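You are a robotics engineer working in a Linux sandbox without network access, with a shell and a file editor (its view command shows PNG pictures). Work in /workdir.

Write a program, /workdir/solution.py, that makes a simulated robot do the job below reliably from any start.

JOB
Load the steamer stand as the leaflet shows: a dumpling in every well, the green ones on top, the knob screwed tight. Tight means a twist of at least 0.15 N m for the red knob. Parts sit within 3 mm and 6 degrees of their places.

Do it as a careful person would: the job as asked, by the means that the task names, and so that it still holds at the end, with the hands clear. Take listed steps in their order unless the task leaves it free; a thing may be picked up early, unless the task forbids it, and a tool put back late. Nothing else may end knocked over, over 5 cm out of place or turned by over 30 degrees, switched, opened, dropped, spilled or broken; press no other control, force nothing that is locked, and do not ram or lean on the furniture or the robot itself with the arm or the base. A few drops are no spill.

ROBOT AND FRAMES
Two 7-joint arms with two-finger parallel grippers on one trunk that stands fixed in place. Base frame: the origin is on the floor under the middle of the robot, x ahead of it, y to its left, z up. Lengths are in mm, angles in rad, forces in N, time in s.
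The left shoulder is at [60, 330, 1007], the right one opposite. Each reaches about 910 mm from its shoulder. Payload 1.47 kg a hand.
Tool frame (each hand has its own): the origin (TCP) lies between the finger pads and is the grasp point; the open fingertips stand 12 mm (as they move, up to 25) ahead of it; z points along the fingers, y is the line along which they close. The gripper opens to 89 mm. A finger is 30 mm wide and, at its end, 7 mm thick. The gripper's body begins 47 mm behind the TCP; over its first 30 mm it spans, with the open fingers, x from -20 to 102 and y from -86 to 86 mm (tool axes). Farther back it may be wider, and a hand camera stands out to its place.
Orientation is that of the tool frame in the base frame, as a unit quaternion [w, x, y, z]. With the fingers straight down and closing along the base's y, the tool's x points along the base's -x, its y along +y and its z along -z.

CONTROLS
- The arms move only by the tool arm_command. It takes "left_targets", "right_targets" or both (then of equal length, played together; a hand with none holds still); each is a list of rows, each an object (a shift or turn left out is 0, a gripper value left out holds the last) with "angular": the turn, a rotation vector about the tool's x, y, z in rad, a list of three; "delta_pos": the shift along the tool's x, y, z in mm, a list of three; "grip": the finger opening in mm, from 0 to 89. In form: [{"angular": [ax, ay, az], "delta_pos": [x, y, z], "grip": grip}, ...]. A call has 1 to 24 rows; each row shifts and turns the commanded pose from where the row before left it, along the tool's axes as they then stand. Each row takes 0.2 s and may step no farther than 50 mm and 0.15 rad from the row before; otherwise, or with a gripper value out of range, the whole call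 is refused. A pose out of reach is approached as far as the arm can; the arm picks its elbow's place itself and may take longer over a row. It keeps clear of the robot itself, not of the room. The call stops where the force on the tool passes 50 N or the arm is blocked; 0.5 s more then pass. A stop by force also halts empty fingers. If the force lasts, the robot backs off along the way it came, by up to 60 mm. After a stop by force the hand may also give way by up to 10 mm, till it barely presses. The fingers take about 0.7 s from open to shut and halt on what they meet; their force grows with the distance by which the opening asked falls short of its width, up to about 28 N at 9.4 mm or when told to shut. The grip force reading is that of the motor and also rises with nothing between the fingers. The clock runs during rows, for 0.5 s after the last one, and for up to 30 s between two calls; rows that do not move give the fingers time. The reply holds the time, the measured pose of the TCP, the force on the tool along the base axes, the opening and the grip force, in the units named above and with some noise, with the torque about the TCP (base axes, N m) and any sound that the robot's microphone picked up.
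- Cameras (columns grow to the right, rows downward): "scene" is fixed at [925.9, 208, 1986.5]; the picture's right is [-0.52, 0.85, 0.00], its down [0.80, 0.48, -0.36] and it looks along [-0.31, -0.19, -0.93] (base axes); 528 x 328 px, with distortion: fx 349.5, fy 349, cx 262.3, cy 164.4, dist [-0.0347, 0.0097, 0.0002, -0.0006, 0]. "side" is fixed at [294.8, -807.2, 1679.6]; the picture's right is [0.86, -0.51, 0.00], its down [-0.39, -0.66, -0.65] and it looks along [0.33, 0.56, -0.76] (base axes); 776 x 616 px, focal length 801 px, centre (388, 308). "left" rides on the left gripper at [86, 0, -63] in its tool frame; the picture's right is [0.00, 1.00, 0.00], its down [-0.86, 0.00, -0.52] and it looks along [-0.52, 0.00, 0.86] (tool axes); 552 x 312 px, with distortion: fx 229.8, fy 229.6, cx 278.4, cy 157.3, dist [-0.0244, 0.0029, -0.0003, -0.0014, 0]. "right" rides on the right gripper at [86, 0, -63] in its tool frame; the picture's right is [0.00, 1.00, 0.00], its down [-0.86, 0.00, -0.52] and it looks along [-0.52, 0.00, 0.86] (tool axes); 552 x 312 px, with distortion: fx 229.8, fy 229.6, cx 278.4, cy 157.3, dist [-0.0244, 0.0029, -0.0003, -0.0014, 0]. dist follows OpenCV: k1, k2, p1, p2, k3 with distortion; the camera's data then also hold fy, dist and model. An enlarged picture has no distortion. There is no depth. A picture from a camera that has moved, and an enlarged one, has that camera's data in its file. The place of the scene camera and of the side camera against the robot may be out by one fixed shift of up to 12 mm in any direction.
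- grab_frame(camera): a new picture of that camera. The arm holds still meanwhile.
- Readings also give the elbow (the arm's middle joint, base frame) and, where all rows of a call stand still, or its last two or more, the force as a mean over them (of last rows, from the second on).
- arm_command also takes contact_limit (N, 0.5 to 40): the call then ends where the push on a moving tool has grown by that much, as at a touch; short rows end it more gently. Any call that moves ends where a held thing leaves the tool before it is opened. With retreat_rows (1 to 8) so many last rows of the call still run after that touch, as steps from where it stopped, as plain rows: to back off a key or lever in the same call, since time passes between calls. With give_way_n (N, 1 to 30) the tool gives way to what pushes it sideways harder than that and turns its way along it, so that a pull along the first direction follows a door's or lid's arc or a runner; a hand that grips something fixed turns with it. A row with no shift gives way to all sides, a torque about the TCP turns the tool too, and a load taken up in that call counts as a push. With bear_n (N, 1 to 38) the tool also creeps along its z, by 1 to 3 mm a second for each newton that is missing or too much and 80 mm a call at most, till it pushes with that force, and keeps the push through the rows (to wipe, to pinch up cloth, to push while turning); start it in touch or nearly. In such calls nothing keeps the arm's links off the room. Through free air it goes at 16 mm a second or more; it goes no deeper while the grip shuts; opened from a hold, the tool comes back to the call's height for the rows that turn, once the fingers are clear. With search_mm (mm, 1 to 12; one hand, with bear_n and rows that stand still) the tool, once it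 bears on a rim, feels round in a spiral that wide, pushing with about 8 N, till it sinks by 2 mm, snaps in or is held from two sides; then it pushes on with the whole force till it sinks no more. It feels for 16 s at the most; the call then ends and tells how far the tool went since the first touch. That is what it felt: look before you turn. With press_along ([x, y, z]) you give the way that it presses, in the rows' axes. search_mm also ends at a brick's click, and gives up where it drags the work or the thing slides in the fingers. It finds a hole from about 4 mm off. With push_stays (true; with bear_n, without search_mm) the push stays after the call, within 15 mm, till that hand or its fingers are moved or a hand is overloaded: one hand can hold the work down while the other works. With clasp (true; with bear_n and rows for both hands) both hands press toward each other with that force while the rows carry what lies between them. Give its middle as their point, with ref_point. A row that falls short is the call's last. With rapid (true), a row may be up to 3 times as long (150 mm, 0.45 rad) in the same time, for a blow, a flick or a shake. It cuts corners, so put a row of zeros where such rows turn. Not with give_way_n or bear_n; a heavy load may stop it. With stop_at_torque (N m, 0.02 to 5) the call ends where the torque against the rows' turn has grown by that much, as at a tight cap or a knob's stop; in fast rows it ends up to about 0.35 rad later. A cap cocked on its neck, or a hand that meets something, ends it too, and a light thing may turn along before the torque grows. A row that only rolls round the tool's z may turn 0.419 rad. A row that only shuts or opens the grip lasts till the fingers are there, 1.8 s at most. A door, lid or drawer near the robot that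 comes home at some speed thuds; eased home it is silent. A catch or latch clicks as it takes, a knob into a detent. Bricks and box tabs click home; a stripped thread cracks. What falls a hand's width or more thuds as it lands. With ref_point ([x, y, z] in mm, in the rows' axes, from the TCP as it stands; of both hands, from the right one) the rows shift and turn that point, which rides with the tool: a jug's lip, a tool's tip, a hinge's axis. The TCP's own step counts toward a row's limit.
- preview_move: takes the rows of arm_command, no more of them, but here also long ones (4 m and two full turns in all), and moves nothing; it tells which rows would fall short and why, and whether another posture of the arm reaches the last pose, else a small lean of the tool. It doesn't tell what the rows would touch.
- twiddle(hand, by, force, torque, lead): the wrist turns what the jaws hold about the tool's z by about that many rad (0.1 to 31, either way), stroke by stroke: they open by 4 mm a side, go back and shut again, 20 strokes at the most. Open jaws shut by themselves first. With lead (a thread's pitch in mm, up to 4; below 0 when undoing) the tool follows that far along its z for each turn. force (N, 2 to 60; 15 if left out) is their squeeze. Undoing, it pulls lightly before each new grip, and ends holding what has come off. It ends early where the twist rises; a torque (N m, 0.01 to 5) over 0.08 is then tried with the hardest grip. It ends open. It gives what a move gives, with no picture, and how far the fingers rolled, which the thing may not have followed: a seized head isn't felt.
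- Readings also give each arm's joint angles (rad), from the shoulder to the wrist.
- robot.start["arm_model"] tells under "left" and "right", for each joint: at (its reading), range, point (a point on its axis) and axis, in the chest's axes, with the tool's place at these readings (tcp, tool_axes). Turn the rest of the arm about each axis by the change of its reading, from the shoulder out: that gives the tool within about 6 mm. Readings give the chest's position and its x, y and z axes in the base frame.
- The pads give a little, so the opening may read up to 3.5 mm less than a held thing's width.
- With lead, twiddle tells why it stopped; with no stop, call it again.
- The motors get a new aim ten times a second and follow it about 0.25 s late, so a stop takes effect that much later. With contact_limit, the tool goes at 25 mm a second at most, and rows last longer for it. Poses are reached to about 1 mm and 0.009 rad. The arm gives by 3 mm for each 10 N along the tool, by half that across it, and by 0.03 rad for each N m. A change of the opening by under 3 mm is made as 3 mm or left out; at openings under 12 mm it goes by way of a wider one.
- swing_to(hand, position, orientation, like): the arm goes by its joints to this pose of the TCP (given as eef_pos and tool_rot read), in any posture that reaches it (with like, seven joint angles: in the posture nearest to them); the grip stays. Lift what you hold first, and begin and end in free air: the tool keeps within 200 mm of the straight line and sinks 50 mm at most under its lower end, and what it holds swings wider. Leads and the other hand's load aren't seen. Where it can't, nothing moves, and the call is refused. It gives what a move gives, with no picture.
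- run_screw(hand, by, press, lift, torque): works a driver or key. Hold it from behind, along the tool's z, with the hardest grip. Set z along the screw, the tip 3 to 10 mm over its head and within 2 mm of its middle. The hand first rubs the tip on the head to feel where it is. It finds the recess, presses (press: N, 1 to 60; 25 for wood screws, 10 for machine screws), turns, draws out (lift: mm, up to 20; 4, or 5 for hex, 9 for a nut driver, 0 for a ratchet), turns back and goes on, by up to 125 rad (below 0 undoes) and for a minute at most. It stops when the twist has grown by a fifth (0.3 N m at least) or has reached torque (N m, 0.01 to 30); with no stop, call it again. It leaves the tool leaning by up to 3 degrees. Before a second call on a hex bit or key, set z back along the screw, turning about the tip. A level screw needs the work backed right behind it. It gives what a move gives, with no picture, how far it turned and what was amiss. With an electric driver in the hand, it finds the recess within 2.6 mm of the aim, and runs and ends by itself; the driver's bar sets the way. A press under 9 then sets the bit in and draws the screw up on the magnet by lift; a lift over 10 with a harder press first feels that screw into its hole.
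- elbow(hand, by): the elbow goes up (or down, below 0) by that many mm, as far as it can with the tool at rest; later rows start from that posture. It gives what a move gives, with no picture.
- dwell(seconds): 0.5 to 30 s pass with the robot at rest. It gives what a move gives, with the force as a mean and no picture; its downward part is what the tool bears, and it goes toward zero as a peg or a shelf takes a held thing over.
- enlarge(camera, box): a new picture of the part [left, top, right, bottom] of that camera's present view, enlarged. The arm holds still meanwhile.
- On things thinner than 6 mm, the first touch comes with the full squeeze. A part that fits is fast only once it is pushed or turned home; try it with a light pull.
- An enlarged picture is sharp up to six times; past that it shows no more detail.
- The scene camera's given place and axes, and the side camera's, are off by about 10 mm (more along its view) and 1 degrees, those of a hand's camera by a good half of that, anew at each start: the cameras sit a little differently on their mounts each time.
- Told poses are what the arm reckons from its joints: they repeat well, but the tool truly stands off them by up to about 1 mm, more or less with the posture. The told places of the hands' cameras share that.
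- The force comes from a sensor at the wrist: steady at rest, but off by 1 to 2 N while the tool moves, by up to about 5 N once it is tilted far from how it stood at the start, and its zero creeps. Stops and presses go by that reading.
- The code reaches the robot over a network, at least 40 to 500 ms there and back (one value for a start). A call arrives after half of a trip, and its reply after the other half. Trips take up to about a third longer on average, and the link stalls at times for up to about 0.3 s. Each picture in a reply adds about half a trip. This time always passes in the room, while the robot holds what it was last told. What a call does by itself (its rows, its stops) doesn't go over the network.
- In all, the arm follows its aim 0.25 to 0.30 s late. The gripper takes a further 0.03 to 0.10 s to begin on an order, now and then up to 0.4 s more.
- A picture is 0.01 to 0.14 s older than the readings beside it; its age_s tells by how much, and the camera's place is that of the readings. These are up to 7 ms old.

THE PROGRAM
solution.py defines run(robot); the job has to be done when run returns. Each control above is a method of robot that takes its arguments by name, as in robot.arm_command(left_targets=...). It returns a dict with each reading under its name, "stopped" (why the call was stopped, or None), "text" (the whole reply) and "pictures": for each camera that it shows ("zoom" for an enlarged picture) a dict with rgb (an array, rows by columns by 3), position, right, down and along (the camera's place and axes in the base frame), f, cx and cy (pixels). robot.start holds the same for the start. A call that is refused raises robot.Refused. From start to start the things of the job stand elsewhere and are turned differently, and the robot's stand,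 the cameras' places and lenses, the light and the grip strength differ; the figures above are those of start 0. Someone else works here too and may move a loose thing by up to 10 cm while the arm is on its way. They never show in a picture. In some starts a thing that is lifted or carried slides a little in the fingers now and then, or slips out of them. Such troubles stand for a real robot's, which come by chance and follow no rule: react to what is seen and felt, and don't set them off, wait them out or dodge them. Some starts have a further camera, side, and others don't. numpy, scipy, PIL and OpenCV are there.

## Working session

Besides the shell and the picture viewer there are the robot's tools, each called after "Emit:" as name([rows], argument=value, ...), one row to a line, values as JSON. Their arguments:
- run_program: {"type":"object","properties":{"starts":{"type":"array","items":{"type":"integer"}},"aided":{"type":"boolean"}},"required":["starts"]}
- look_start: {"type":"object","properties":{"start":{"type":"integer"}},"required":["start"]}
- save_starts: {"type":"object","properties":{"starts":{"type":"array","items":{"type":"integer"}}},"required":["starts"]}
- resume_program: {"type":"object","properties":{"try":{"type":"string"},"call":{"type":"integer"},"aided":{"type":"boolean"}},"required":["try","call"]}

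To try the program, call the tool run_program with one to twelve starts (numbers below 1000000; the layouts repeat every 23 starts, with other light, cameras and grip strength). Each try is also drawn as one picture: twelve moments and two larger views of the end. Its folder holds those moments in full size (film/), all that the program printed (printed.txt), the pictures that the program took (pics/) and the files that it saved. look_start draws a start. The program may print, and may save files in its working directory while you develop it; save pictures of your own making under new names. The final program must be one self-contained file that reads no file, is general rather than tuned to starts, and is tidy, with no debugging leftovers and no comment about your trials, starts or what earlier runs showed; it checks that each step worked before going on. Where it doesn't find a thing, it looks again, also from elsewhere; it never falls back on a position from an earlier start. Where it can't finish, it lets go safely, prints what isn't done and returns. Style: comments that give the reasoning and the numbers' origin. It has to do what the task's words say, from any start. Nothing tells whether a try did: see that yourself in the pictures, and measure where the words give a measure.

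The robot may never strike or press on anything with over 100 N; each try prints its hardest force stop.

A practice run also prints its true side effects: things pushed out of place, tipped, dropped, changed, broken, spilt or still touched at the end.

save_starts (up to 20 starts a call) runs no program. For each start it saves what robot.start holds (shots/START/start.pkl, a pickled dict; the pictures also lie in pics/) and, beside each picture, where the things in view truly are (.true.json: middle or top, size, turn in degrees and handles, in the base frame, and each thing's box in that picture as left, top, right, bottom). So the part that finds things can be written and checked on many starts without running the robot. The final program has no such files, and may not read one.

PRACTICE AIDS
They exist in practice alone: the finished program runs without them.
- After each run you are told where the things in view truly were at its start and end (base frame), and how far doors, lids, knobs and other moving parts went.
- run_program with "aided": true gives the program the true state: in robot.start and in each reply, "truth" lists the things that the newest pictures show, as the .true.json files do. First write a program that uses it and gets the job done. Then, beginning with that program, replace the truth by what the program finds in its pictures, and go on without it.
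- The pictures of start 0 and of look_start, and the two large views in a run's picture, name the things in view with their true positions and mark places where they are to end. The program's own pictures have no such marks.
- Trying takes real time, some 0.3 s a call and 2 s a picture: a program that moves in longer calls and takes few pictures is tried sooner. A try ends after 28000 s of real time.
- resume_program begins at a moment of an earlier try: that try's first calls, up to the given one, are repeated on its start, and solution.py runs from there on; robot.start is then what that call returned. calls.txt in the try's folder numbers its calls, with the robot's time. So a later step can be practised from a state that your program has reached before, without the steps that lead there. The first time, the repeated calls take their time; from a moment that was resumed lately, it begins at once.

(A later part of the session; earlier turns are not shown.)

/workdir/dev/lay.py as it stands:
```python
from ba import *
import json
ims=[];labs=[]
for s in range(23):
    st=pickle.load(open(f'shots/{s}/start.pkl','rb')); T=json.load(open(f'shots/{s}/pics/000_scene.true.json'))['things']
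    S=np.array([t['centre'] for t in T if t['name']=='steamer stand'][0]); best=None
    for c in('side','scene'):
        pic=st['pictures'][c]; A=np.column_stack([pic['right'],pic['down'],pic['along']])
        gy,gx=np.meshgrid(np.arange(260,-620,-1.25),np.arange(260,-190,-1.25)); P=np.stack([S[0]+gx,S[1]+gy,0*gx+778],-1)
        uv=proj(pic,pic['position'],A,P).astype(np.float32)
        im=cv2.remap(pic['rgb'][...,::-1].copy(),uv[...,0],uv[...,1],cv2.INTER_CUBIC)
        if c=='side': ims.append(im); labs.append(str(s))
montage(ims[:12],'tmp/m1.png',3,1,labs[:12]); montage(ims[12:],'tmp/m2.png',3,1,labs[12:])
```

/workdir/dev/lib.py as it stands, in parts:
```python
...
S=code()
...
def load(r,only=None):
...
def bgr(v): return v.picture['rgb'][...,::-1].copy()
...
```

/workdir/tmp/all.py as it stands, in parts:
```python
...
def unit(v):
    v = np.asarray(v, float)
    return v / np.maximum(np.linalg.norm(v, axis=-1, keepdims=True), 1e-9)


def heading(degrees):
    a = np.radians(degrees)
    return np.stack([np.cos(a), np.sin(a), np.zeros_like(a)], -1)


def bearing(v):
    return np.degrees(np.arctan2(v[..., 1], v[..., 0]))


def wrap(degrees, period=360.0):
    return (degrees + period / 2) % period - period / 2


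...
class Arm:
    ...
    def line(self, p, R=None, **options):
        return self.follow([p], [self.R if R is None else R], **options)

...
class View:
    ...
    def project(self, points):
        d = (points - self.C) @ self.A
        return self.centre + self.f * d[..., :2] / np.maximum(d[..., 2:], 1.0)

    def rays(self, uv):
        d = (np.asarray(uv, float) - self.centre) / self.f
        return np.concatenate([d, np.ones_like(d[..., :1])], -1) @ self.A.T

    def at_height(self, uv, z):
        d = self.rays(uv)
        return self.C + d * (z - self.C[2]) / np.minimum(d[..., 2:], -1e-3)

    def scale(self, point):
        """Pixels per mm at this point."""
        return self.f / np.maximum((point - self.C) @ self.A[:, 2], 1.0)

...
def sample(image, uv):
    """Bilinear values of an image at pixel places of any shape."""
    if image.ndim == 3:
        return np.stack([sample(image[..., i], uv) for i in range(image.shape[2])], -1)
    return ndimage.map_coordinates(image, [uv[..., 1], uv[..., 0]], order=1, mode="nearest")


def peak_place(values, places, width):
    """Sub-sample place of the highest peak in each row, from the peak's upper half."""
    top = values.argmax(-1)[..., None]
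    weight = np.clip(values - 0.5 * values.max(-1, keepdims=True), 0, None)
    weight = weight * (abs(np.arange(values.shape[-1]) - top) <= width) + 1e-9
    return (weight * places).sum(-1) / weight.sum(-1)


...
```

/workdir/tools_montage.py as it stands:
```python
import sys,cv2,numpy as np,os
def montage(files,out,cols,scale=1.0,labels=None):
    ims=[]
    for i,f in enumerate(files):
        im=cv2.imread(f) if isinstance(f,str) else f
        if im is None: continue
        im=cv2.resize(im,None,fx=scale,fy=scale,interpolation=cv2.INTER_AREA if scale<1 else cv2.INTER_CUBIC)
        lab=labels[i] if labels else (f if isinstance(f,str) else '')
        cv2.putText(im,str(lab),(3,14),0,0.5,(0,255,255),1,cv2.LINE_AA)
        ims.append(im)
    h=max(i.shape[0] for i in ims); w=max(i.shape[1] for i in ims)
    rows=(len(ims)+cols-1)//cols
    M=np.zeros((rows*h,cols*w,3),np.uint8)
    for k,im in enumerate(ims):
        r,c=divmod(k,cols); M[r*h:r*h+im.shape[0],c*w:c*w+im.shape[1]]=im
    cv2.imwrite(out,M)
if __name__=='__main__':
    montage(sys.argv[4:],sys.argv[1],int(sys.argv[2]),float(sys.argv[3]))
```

View /workdir/tmp/m1.png

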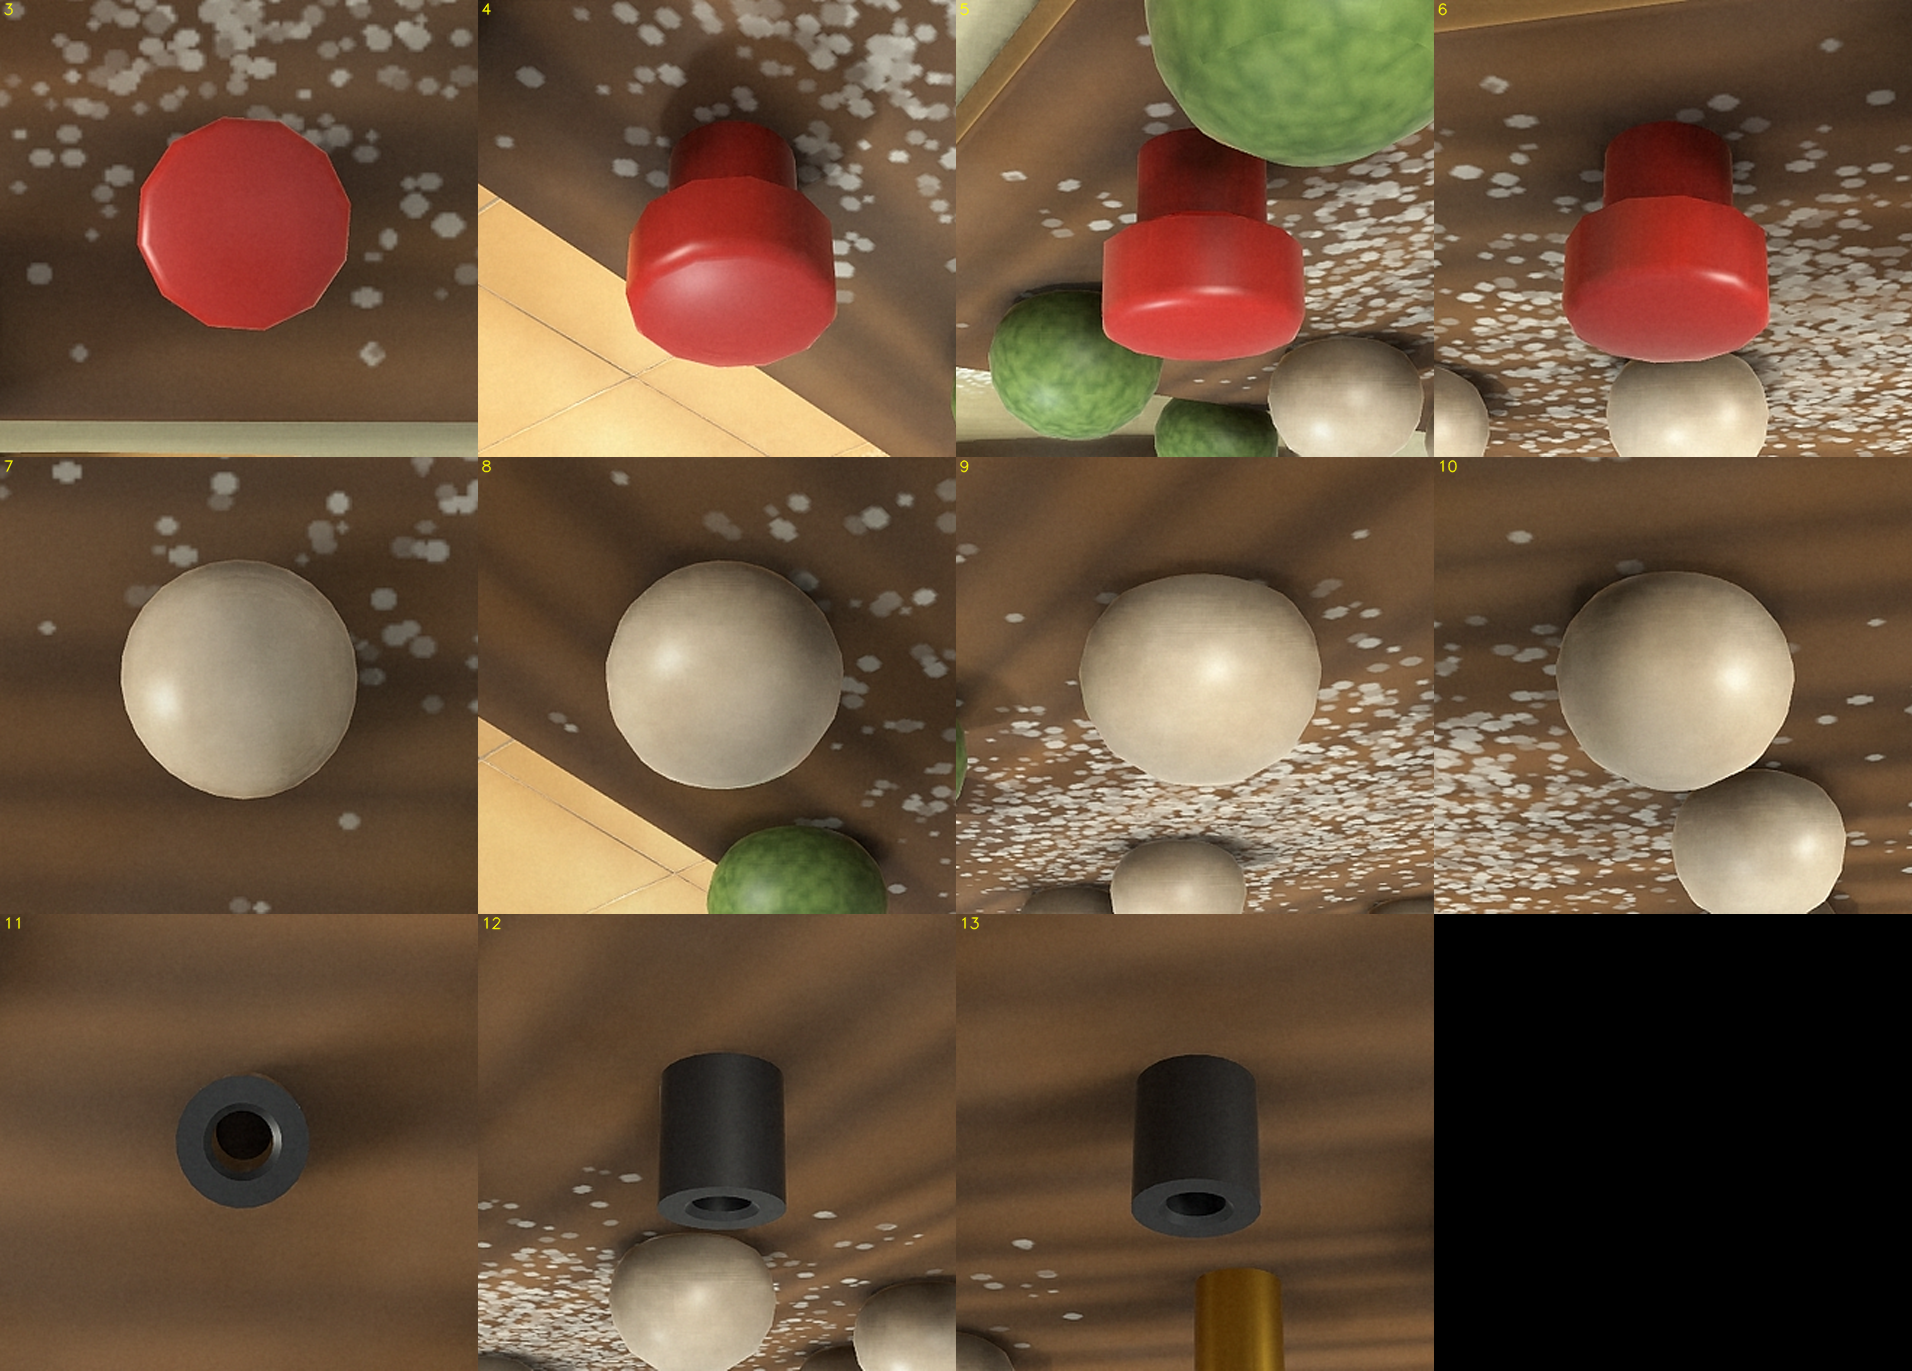

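View /workdir/tmp/m2.png

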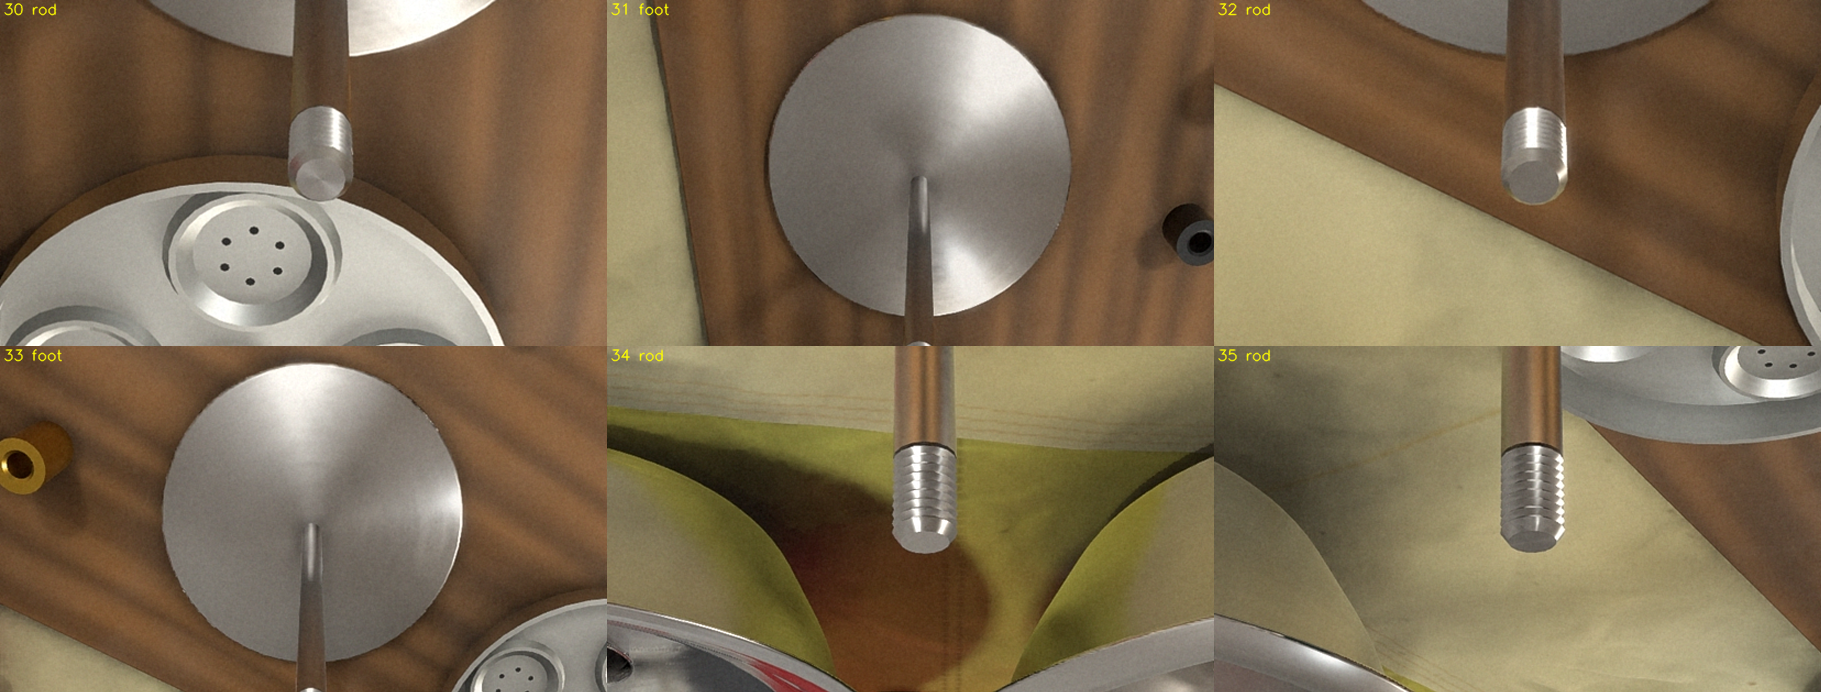

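```bash
cd /workdir && cp tmp/m1.png tmp/closeups.png && cp tmp/m2.png tmp/rod.png && python3 dev/lay.py && cp tmp/m1.png tmp/lay1.png && cp tmp/m2.png tmp/lay2.png; echo $PYTHONPATH
```

```text
(no output)
```

View /workdir/tmp/lay1.png

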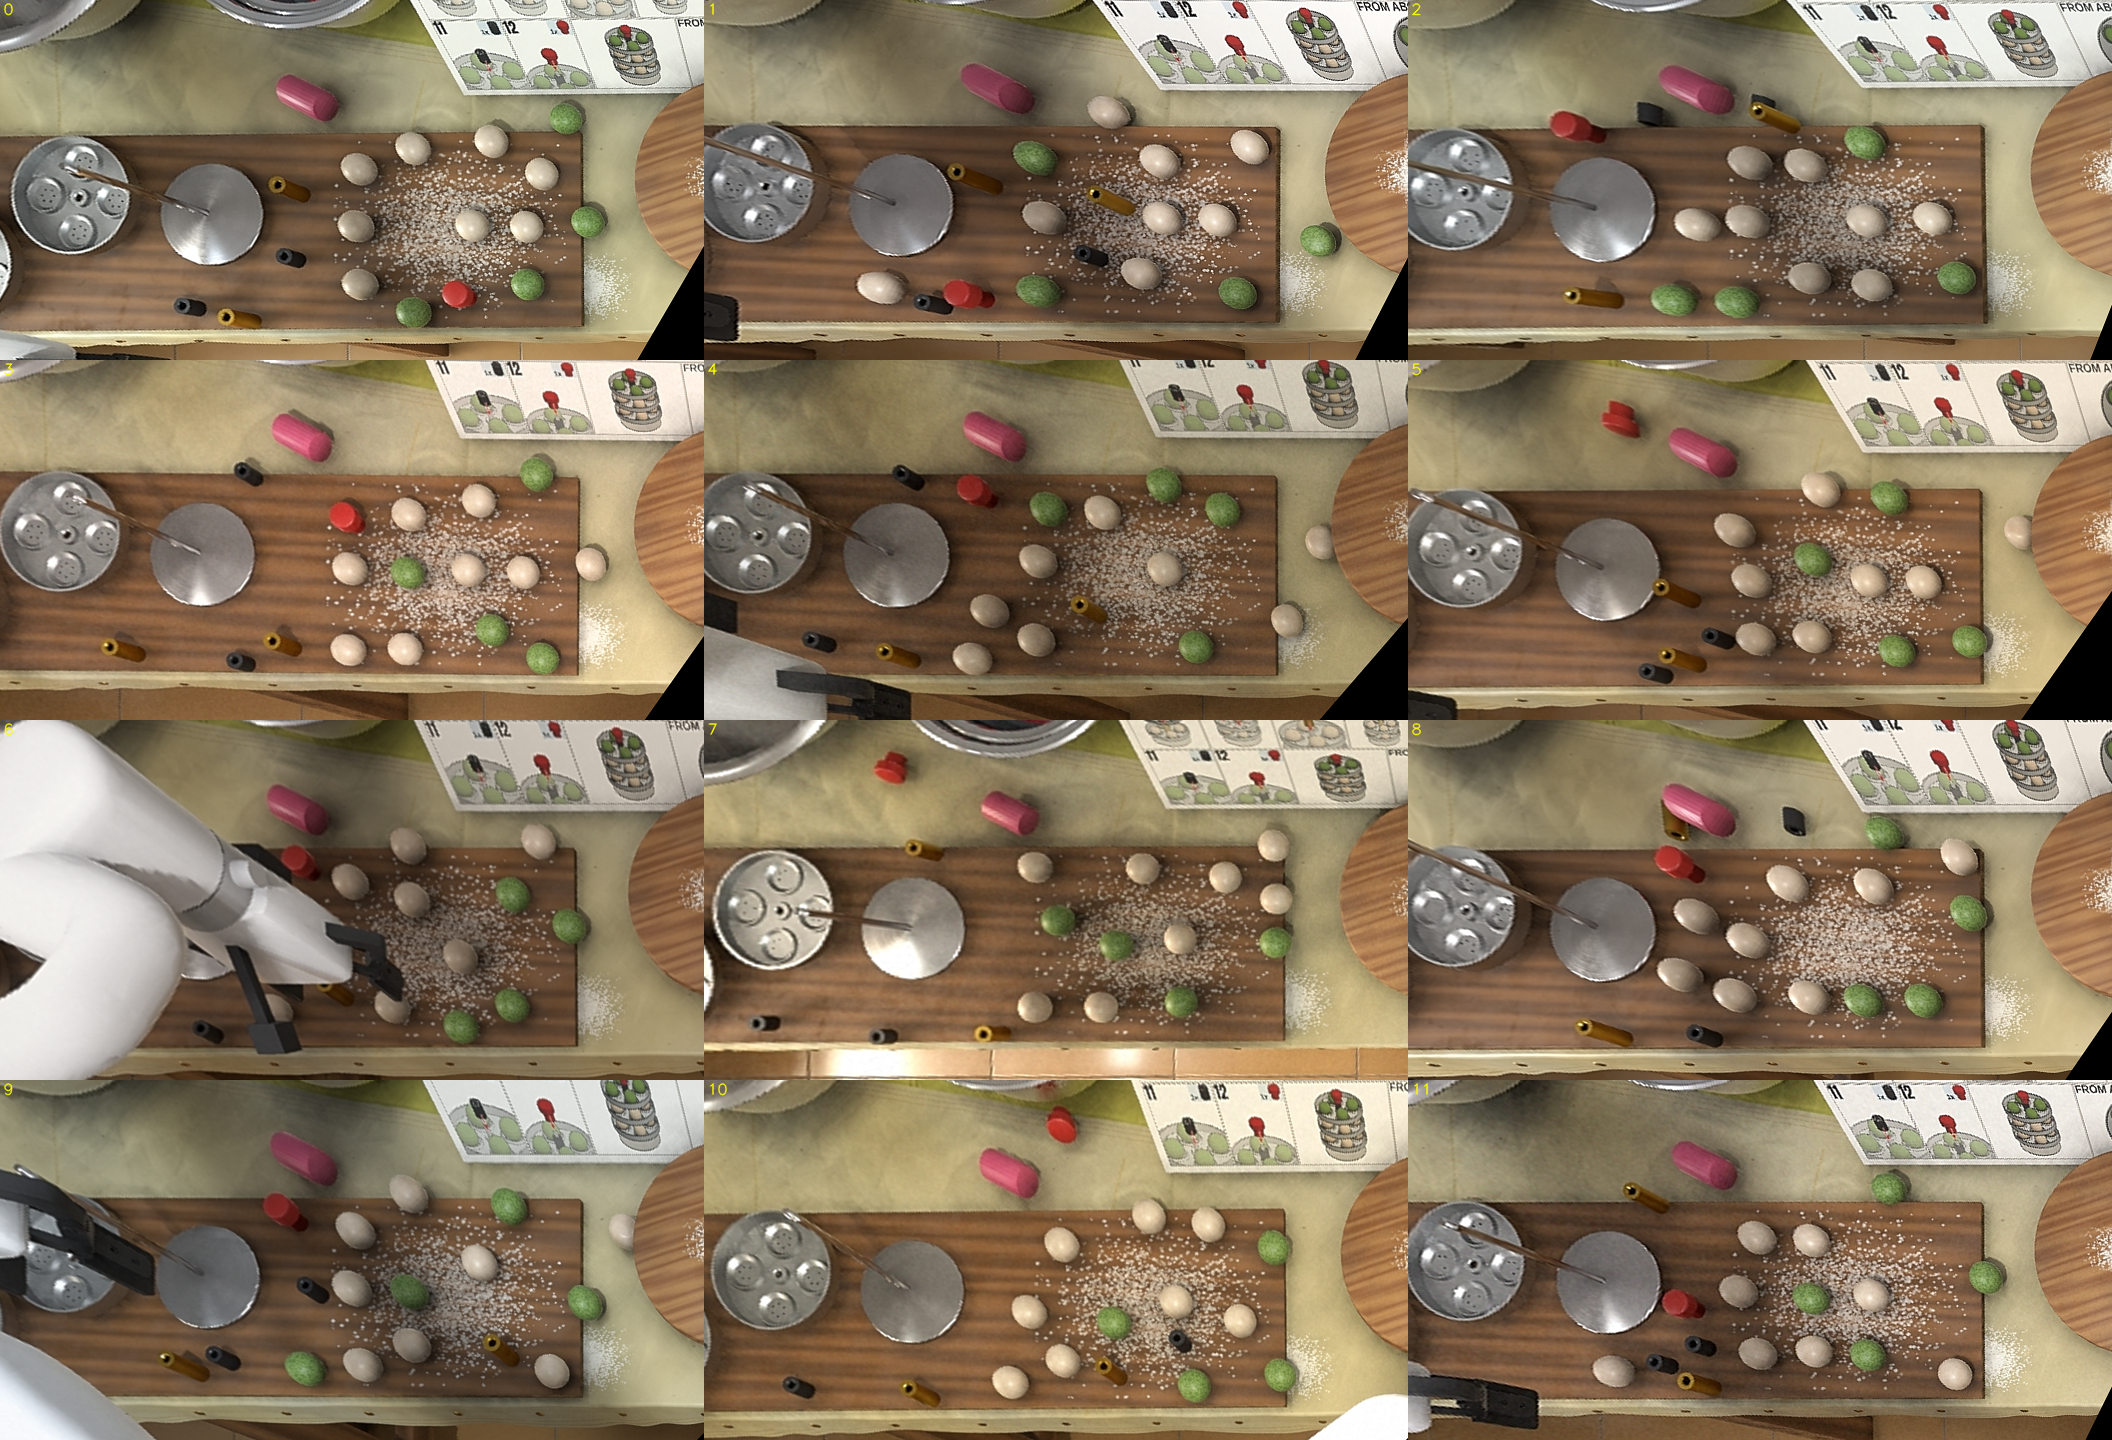

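View /workdir/tmp/lay2.png

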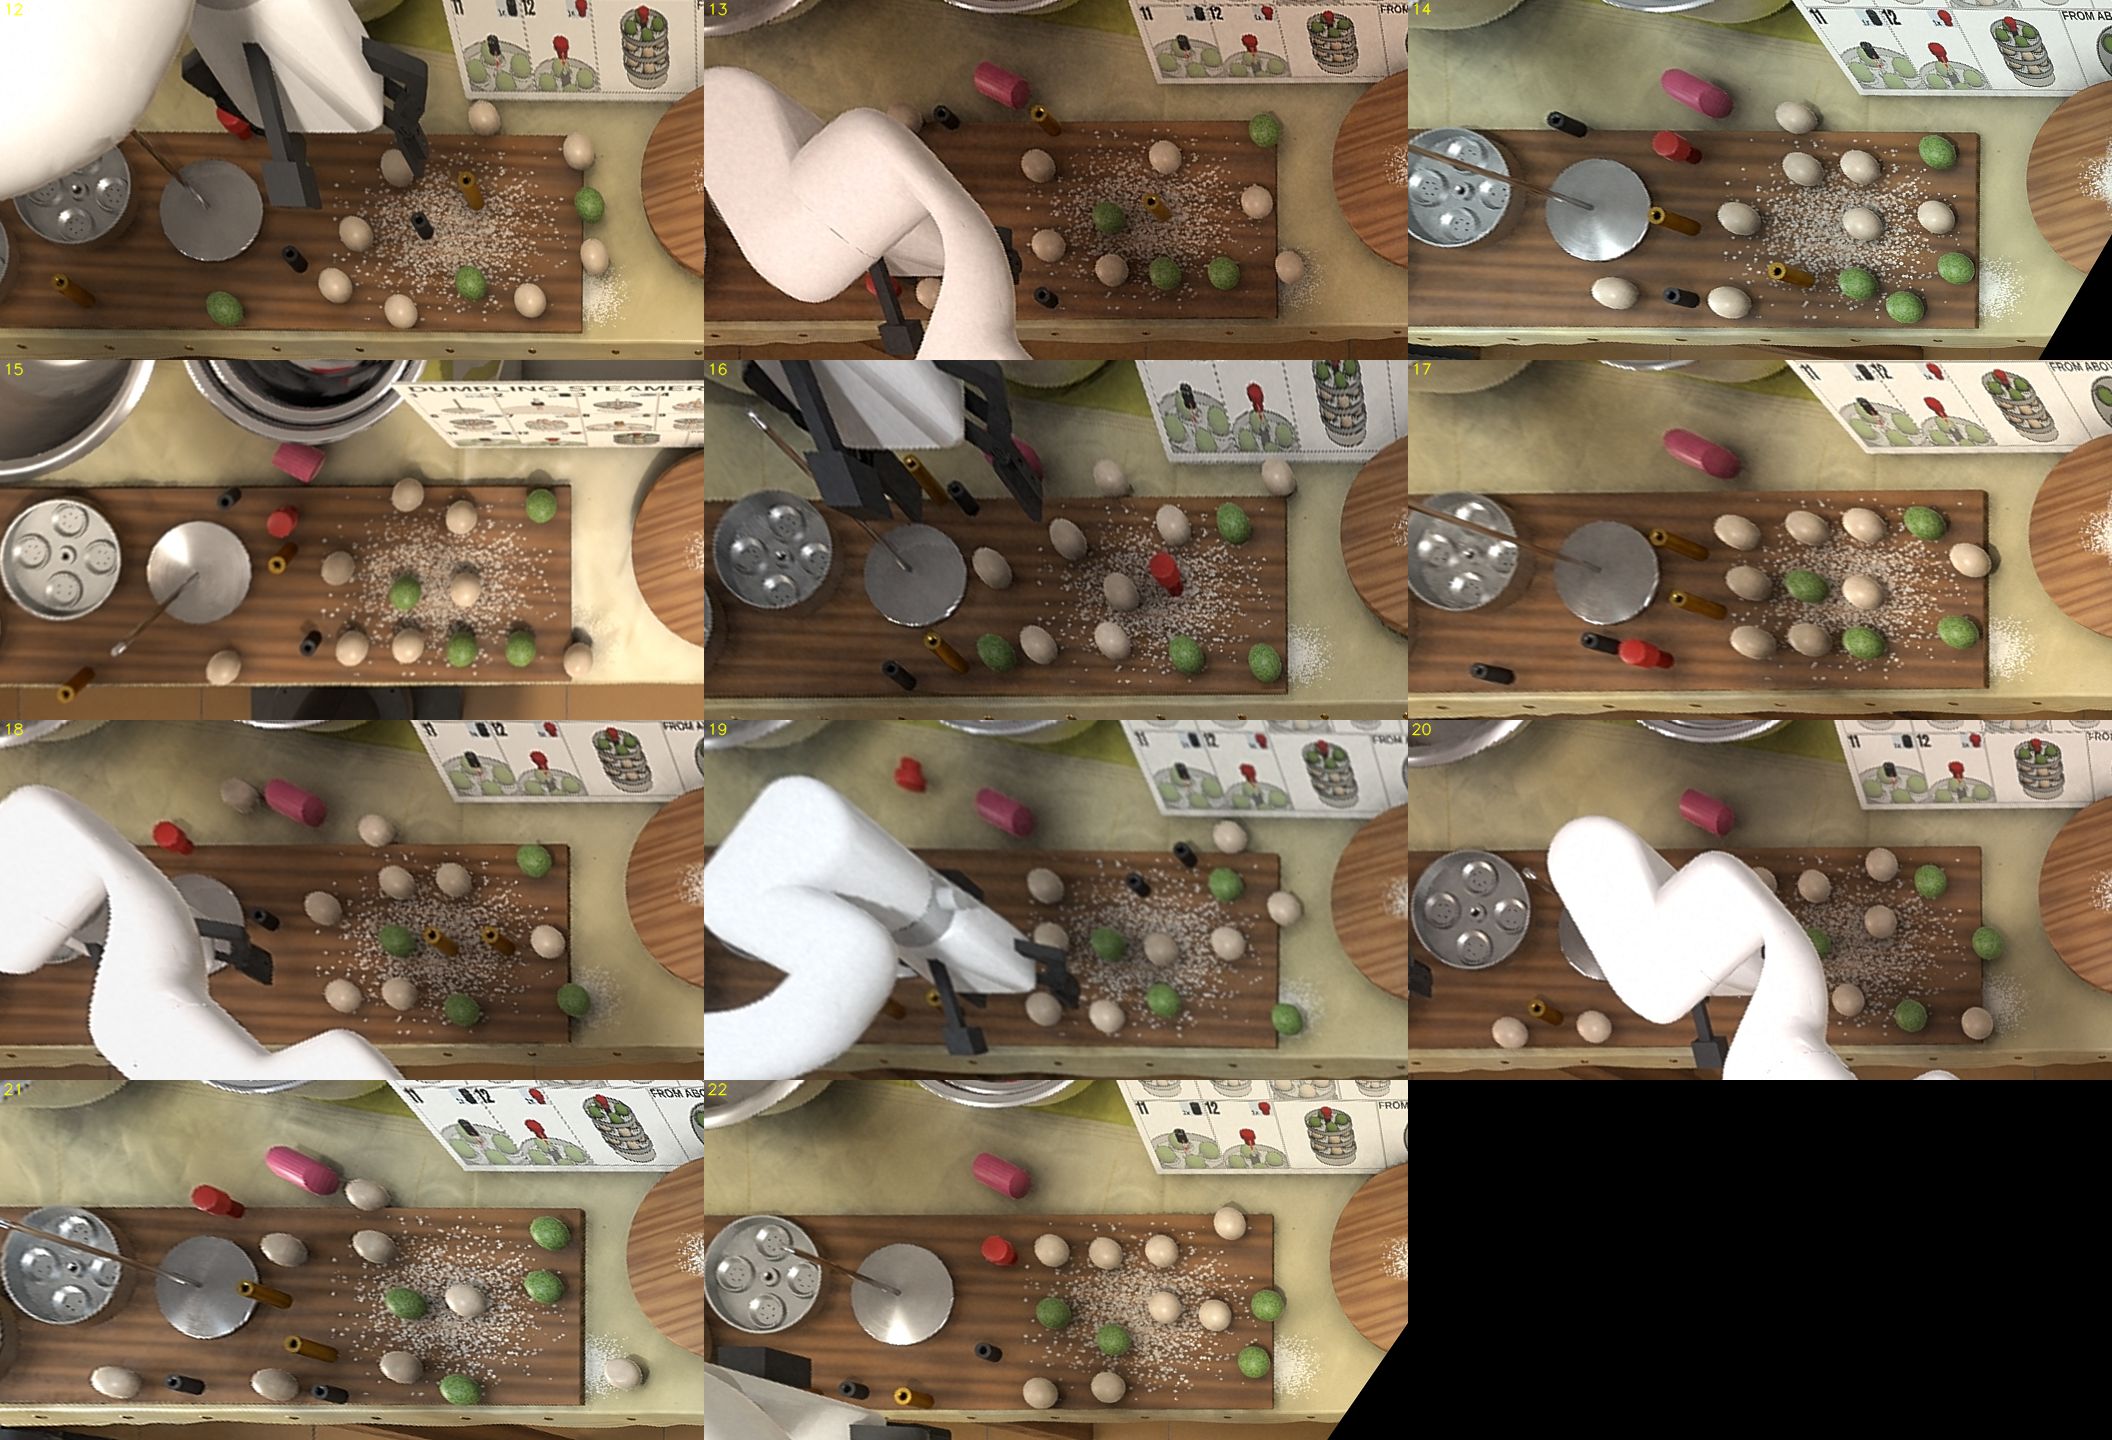

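```bash
cd /workdir && cat dev/c1.py | head -40; cat > dev/v0.py <<'E'
from lib import *
V,L=load('runs/'+sys.argv[1]); V=[v for v in V if v.meta['by'].endswith('/run')]
montage([bgr(v) for v in V],'tmp/m1.png',4,0.85,[f"{v.n} {v.C.round()}" for v in V])
E
python3 dev/v0.py 014_start10
```

```text
from ba import *
from scipy.spatial import cKDTree
def dots(pic,ppm):
    g=cv2.cvtColor(pic['rgb'],cv2.COLOR_RGB2GRAY).astype(np.float32); g=cv2.GaussianBlur(g,(0,0),.6)
    k=int(ppm*4)|1; bg=cv2.morphologyEx(g,cv2.MORPH_CLOSE,cv2.getStructuringElement(cv2.MORPH_ELLIPSE,(k,k)))
    dk=1-g/(bg+1); n,lab,st,cen=cv2.connectedComponentsWithStats((dk>.25).astype(np.uint8)); out=[]
    for i in range(1,n):
        if .5*ppm**2<st[i,4]<8*ppm**2 and max(st[i,2:4])<4*ppm:
            ys,xs=np.nonzero(lab==i); w=dk[ys,xs]-.2; out.append([xs@w/w.sum(),ys@w/w.sum()])
    return np.array(out)+.5
def model(p):
    cx,cy,z,yaw,Rw,rd=p; a=np.radians(yaw+90*np.arange(4))[:,None]; b=a+np.radians(60*np.arange(6))
    return np.stack([cx+Rw*np.cos(a)+rd*np.cos(b),cy+Rw*np.sin(a)+rd*np.sin(b),z+0*b],-1).reshape(-1,3)
import json
out={}
for s in (0,2,7,10):
    L=pickle.load(open(f'runs/013_start{s}/log.pkl','rb'))
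    if s!=10:
        V=[e for e in L if e['tag']=='cal']
        for e in V: e['pic']['cx']-=.5; e['pic']['cy']-=.5
        x=flour(V,'right',False); print(s,'right',x); out[s,'right']=x[:6]
    V=[e for e in L if e['tag']=='plate']
    T=[t for t in json.load(open(f'shots/{s}/pics/000_scene.true.json'))['things'] if t['name']=='steamer plate'][1]
    p=np.r_[np.zeros(6),T['centre'][:2],772.7,T['yaw']+45,43,8]; pairs=[]
    for e in V:
        C,A=campose(e,p,'left'); d=dots(e['pic'],e['pic']['f']/np.linalg.norm(C-T['centre']))
        W=toplane(e['pic'],C,A,d,772); best=None; M=cKDTree(model(p[6:]))
        for dx in np.arange(-16,16,1.):
            for dy in np.arange(-16,16,1.):
                ds,ix=M.query(W-[dx,dy,0]); sc=np.maximum(0,3-ds).sum()
                if best is None or sc>best[0]: best=(sc,ds,ix)
        ok=best[1]<3; pairs.append((d[ok],best[2][ok]))
    def res(p):
        return np.concatenate([(proj(e['pic'],*campose(e,p,'left'),model(p[6:])[ix])-d).ravel()*235/e['pic']['f'] for e,(d,ix) in zip(V,pairs)])
    r=least_squares(res,p,loss='soft_l1',f_scale=.3); print(s,'left',r.x,np.sqrt(np.mean(r.fun**2)),[len(d) for d,_ in pairs],T['centre'],T['yaw']); out[s,'left']=r.x[:6]
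pickle.dump(out,open('tmp/motioncal.pkl','wb'))
```

View /workdir/tmp/m1.png

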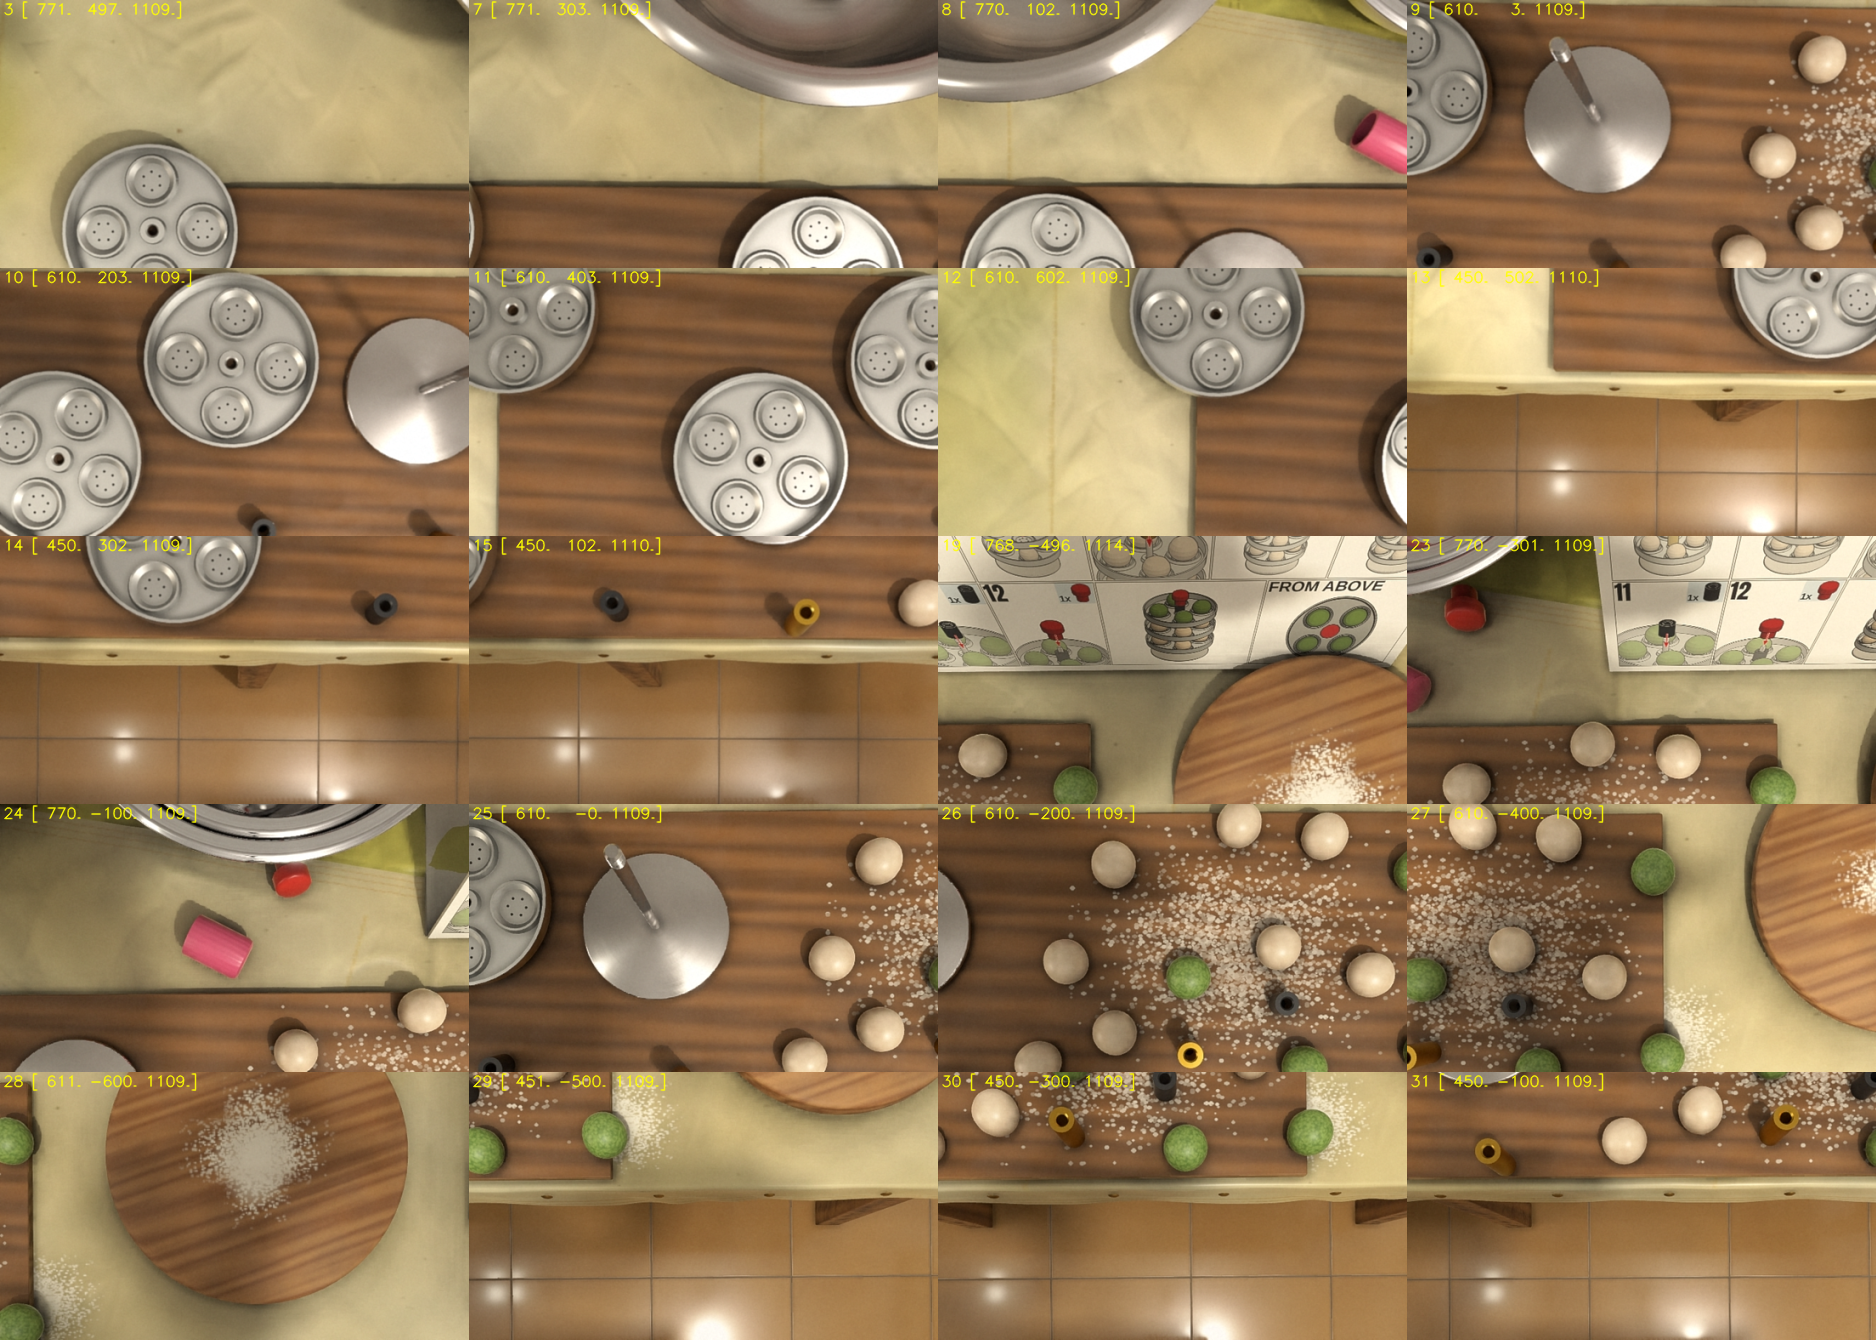

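```bash
cd /workdir && cat > dev/prof.py <<'E'
from lib import *
from scipy.optimize import least_squares
V,L=load('016')
def edgepts(v,c,kind):
    uv0=v.project(np.array(c)); a=np.radians(np.arange(0,360,3)); n=np.c_[np.cos(a),np.sin(a)]
    s=v.scale(np.array(c)); t=np.arange(6*s,27*s,.25); P=uv0+n[:,None]*t[:,None]
    lg=np.log(S.sample(v.rgb,P)+4); tone=np.stack([2*(lg[...,0]-lg[...,1]),2*(lg[...,2]-lg[...,1]),lg[...,1]],-1)
    st=np.linalg.norm(tone[:,8:]-tone[:,:-8],axis=-1); out=[]
    for k in range(len(a)):
        if kind=='red': i=np.nonzero(tone[k,:,0]>1.3)[0].max()-4
        else:
            i=np.nonzero(st[k]>.17)[0]
            if not len(i): continue
            i=i[0]+3
        lo=max(i-8,0); g=np.linalg.norm(np.diff(S.sample(v.rgb,P[k]),axis=0),axis=-1)[lo+4:i+14]; 
        j=S.peak_place(g[None],np.arange(len(g))+lo+4.5,4)[0]
        out.append(uv0+n[k]*(t[0]+j*.25))
    return np.array(out)
def fit(views,c,kind):
    E=[(v,edgepts(v,c,kind)) for v in views]
    return E
# side-on plot: for each edge ray, the hyperbola r(h) that bounds the profile
def bound(E,xy,ax):
    H=np.arange(-2,36,.25); R=[]
    for v,e in E:
        P=np.stack([v.at_height(e,769+h) for h in H],1); R.append(np.linalg.norm(P[...,:2]-xy,axis=-1))
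    return H,np.concatenate(R)
im=np.full((800,1200,3),255,np.uint8)
for o,(idx,c,kind) in enumerate((((3,4,5,6),(471,-277,790),'red'),((7,8,9,10),(487,-151,783),'wheat'))):
    E=fit([V[i] for i in idx],c,kind)
    # axis from the left/right extremes
    A=[];b=[]
    for v,e in E:
        r=v.rays(e); d=S.unit(np.cross(np.array(c)-v.C,S.UP)); 
        if v.n in(3,7):
            P=v.at_height(e,769+(25 if kind=='red' else 11)); m=(P.max(0)+P.min(0))/2; A+=[[1,0],[0,1]]; b+=[m[0],m[1]]; continue
        ang=S.wrap(S.bearing(r)-S.bearing(np.array(c)-v.C)); n=S.heading(S.bearing(np.array(c)-v.C)+(ang.max()+ang.min())/2+90)
        A.append(n[:2]); b.append(n@v.C)
    xy,res,*_=np.linalg.lstsq(np.array(A),np.array(b),rcond=None); print(kind,xy,np.array(A)@xy-b)
    H,R=bound(E,xy,None)
    for r in R: cv2.polylines(im,[np.c_[o*600+20+np.minimum(r,28)*20,760-H*20].astype(np.int32)],False,(200,120,120),1,cv2.LINE_AA)
    print(np.c_[H,np.percentile(R,1.5,axis=0)][::4].round(2).tolist())
    for r in range(0,28,2): cv2.line(im,(o*600+20+r*20,0),(o*600+20+r*20,800),(0,180,0)); cv2.putText(im,str(r),(o*600+20+r*20,795),0,.4,(0,0,0))
for h in range(0,36,2): cv2.line(im,(0,760-h*20),(1200,760-h*20),(0,180,0)); cv2.putText(im,str(h),(0,760-h*20),0,.4,(0,0,0))
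cv2.imwrite('tmp/m1.png',im)
E
python3 dev/prof.py
```

```text
red [ 472.4  -278.18] [ 0.23  0.1   0.04 -0.32  0.09]
[[-2.0, 6.12], [-1.0, 7.7], [0.0, 8.13], [1.0, 9.05], [2.0, 9.82], [3.0, 10.05], [4.0, 10.39], [5.0, 10.4], [6.0, 10.47], [7.0, 10.5], [8.0, 10.54], [9.0, 10.61], [10.0, 10.75], [11.0, 10.81], [12.0, 11.06], [13.0, 11.56], [14.0, 12.18], [15.0, 12.97], [16.0, 14.08], [17.0, 15.14], [18.0, 15.58], [19.0, 15.59], [20.0, 15.57], [21.0, 15.58], [22.0, 15.61], [23.0, 15.59], [24.0, 15.58], [25.0, 15.6], [26.0, 15.56], [27.0, 15.53], [28.0, 15.38], [29.0, 13.13], [30.0, 10.88], [31.0, 8.78], [32.0, 6.72], [33.0, 4.76], [34.0, 3.09], [35.0, 1.56]]
wheat [ 488.85 -151.91] [ 1.14 -1.08 -0.86 -0.77  0.93]
[[-2.0, 8.26], [-1.0, 10.07], [0.0, 11.85], [1.0, 13.07], [2.0, 13.98], [3.0, 14.89], [4.0, 15.61], [5.0, 16.2], [6.0, 16.76], [7.0, 17.19], [8.0, 17.6], [9.0, 17.79], [10.0, 17.79], [11.0, 17.77], [12.0, 17.72], [13.0, 17.67], [14.0, 17.62], [15.0, 17.57], [16.0, 17.5], [17.0, 17.37], [18.0, 17.04], [19.0, 16.64], [20.0, 16.09], [21.0, 15.51], [22.0, 15.01], [23.0, 14.3], [24.0, 13.51], [25.0, 12.55], [26.0, 11.36], [27.0, 9.74], [28.0, 8.11], [29.0, 5.65], [30.0, 3.65], [31.0, 2.19], [32.0, 3.16], [33.0, 3.02], [34.0, 3.01], [35.0, 3.4]]
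```

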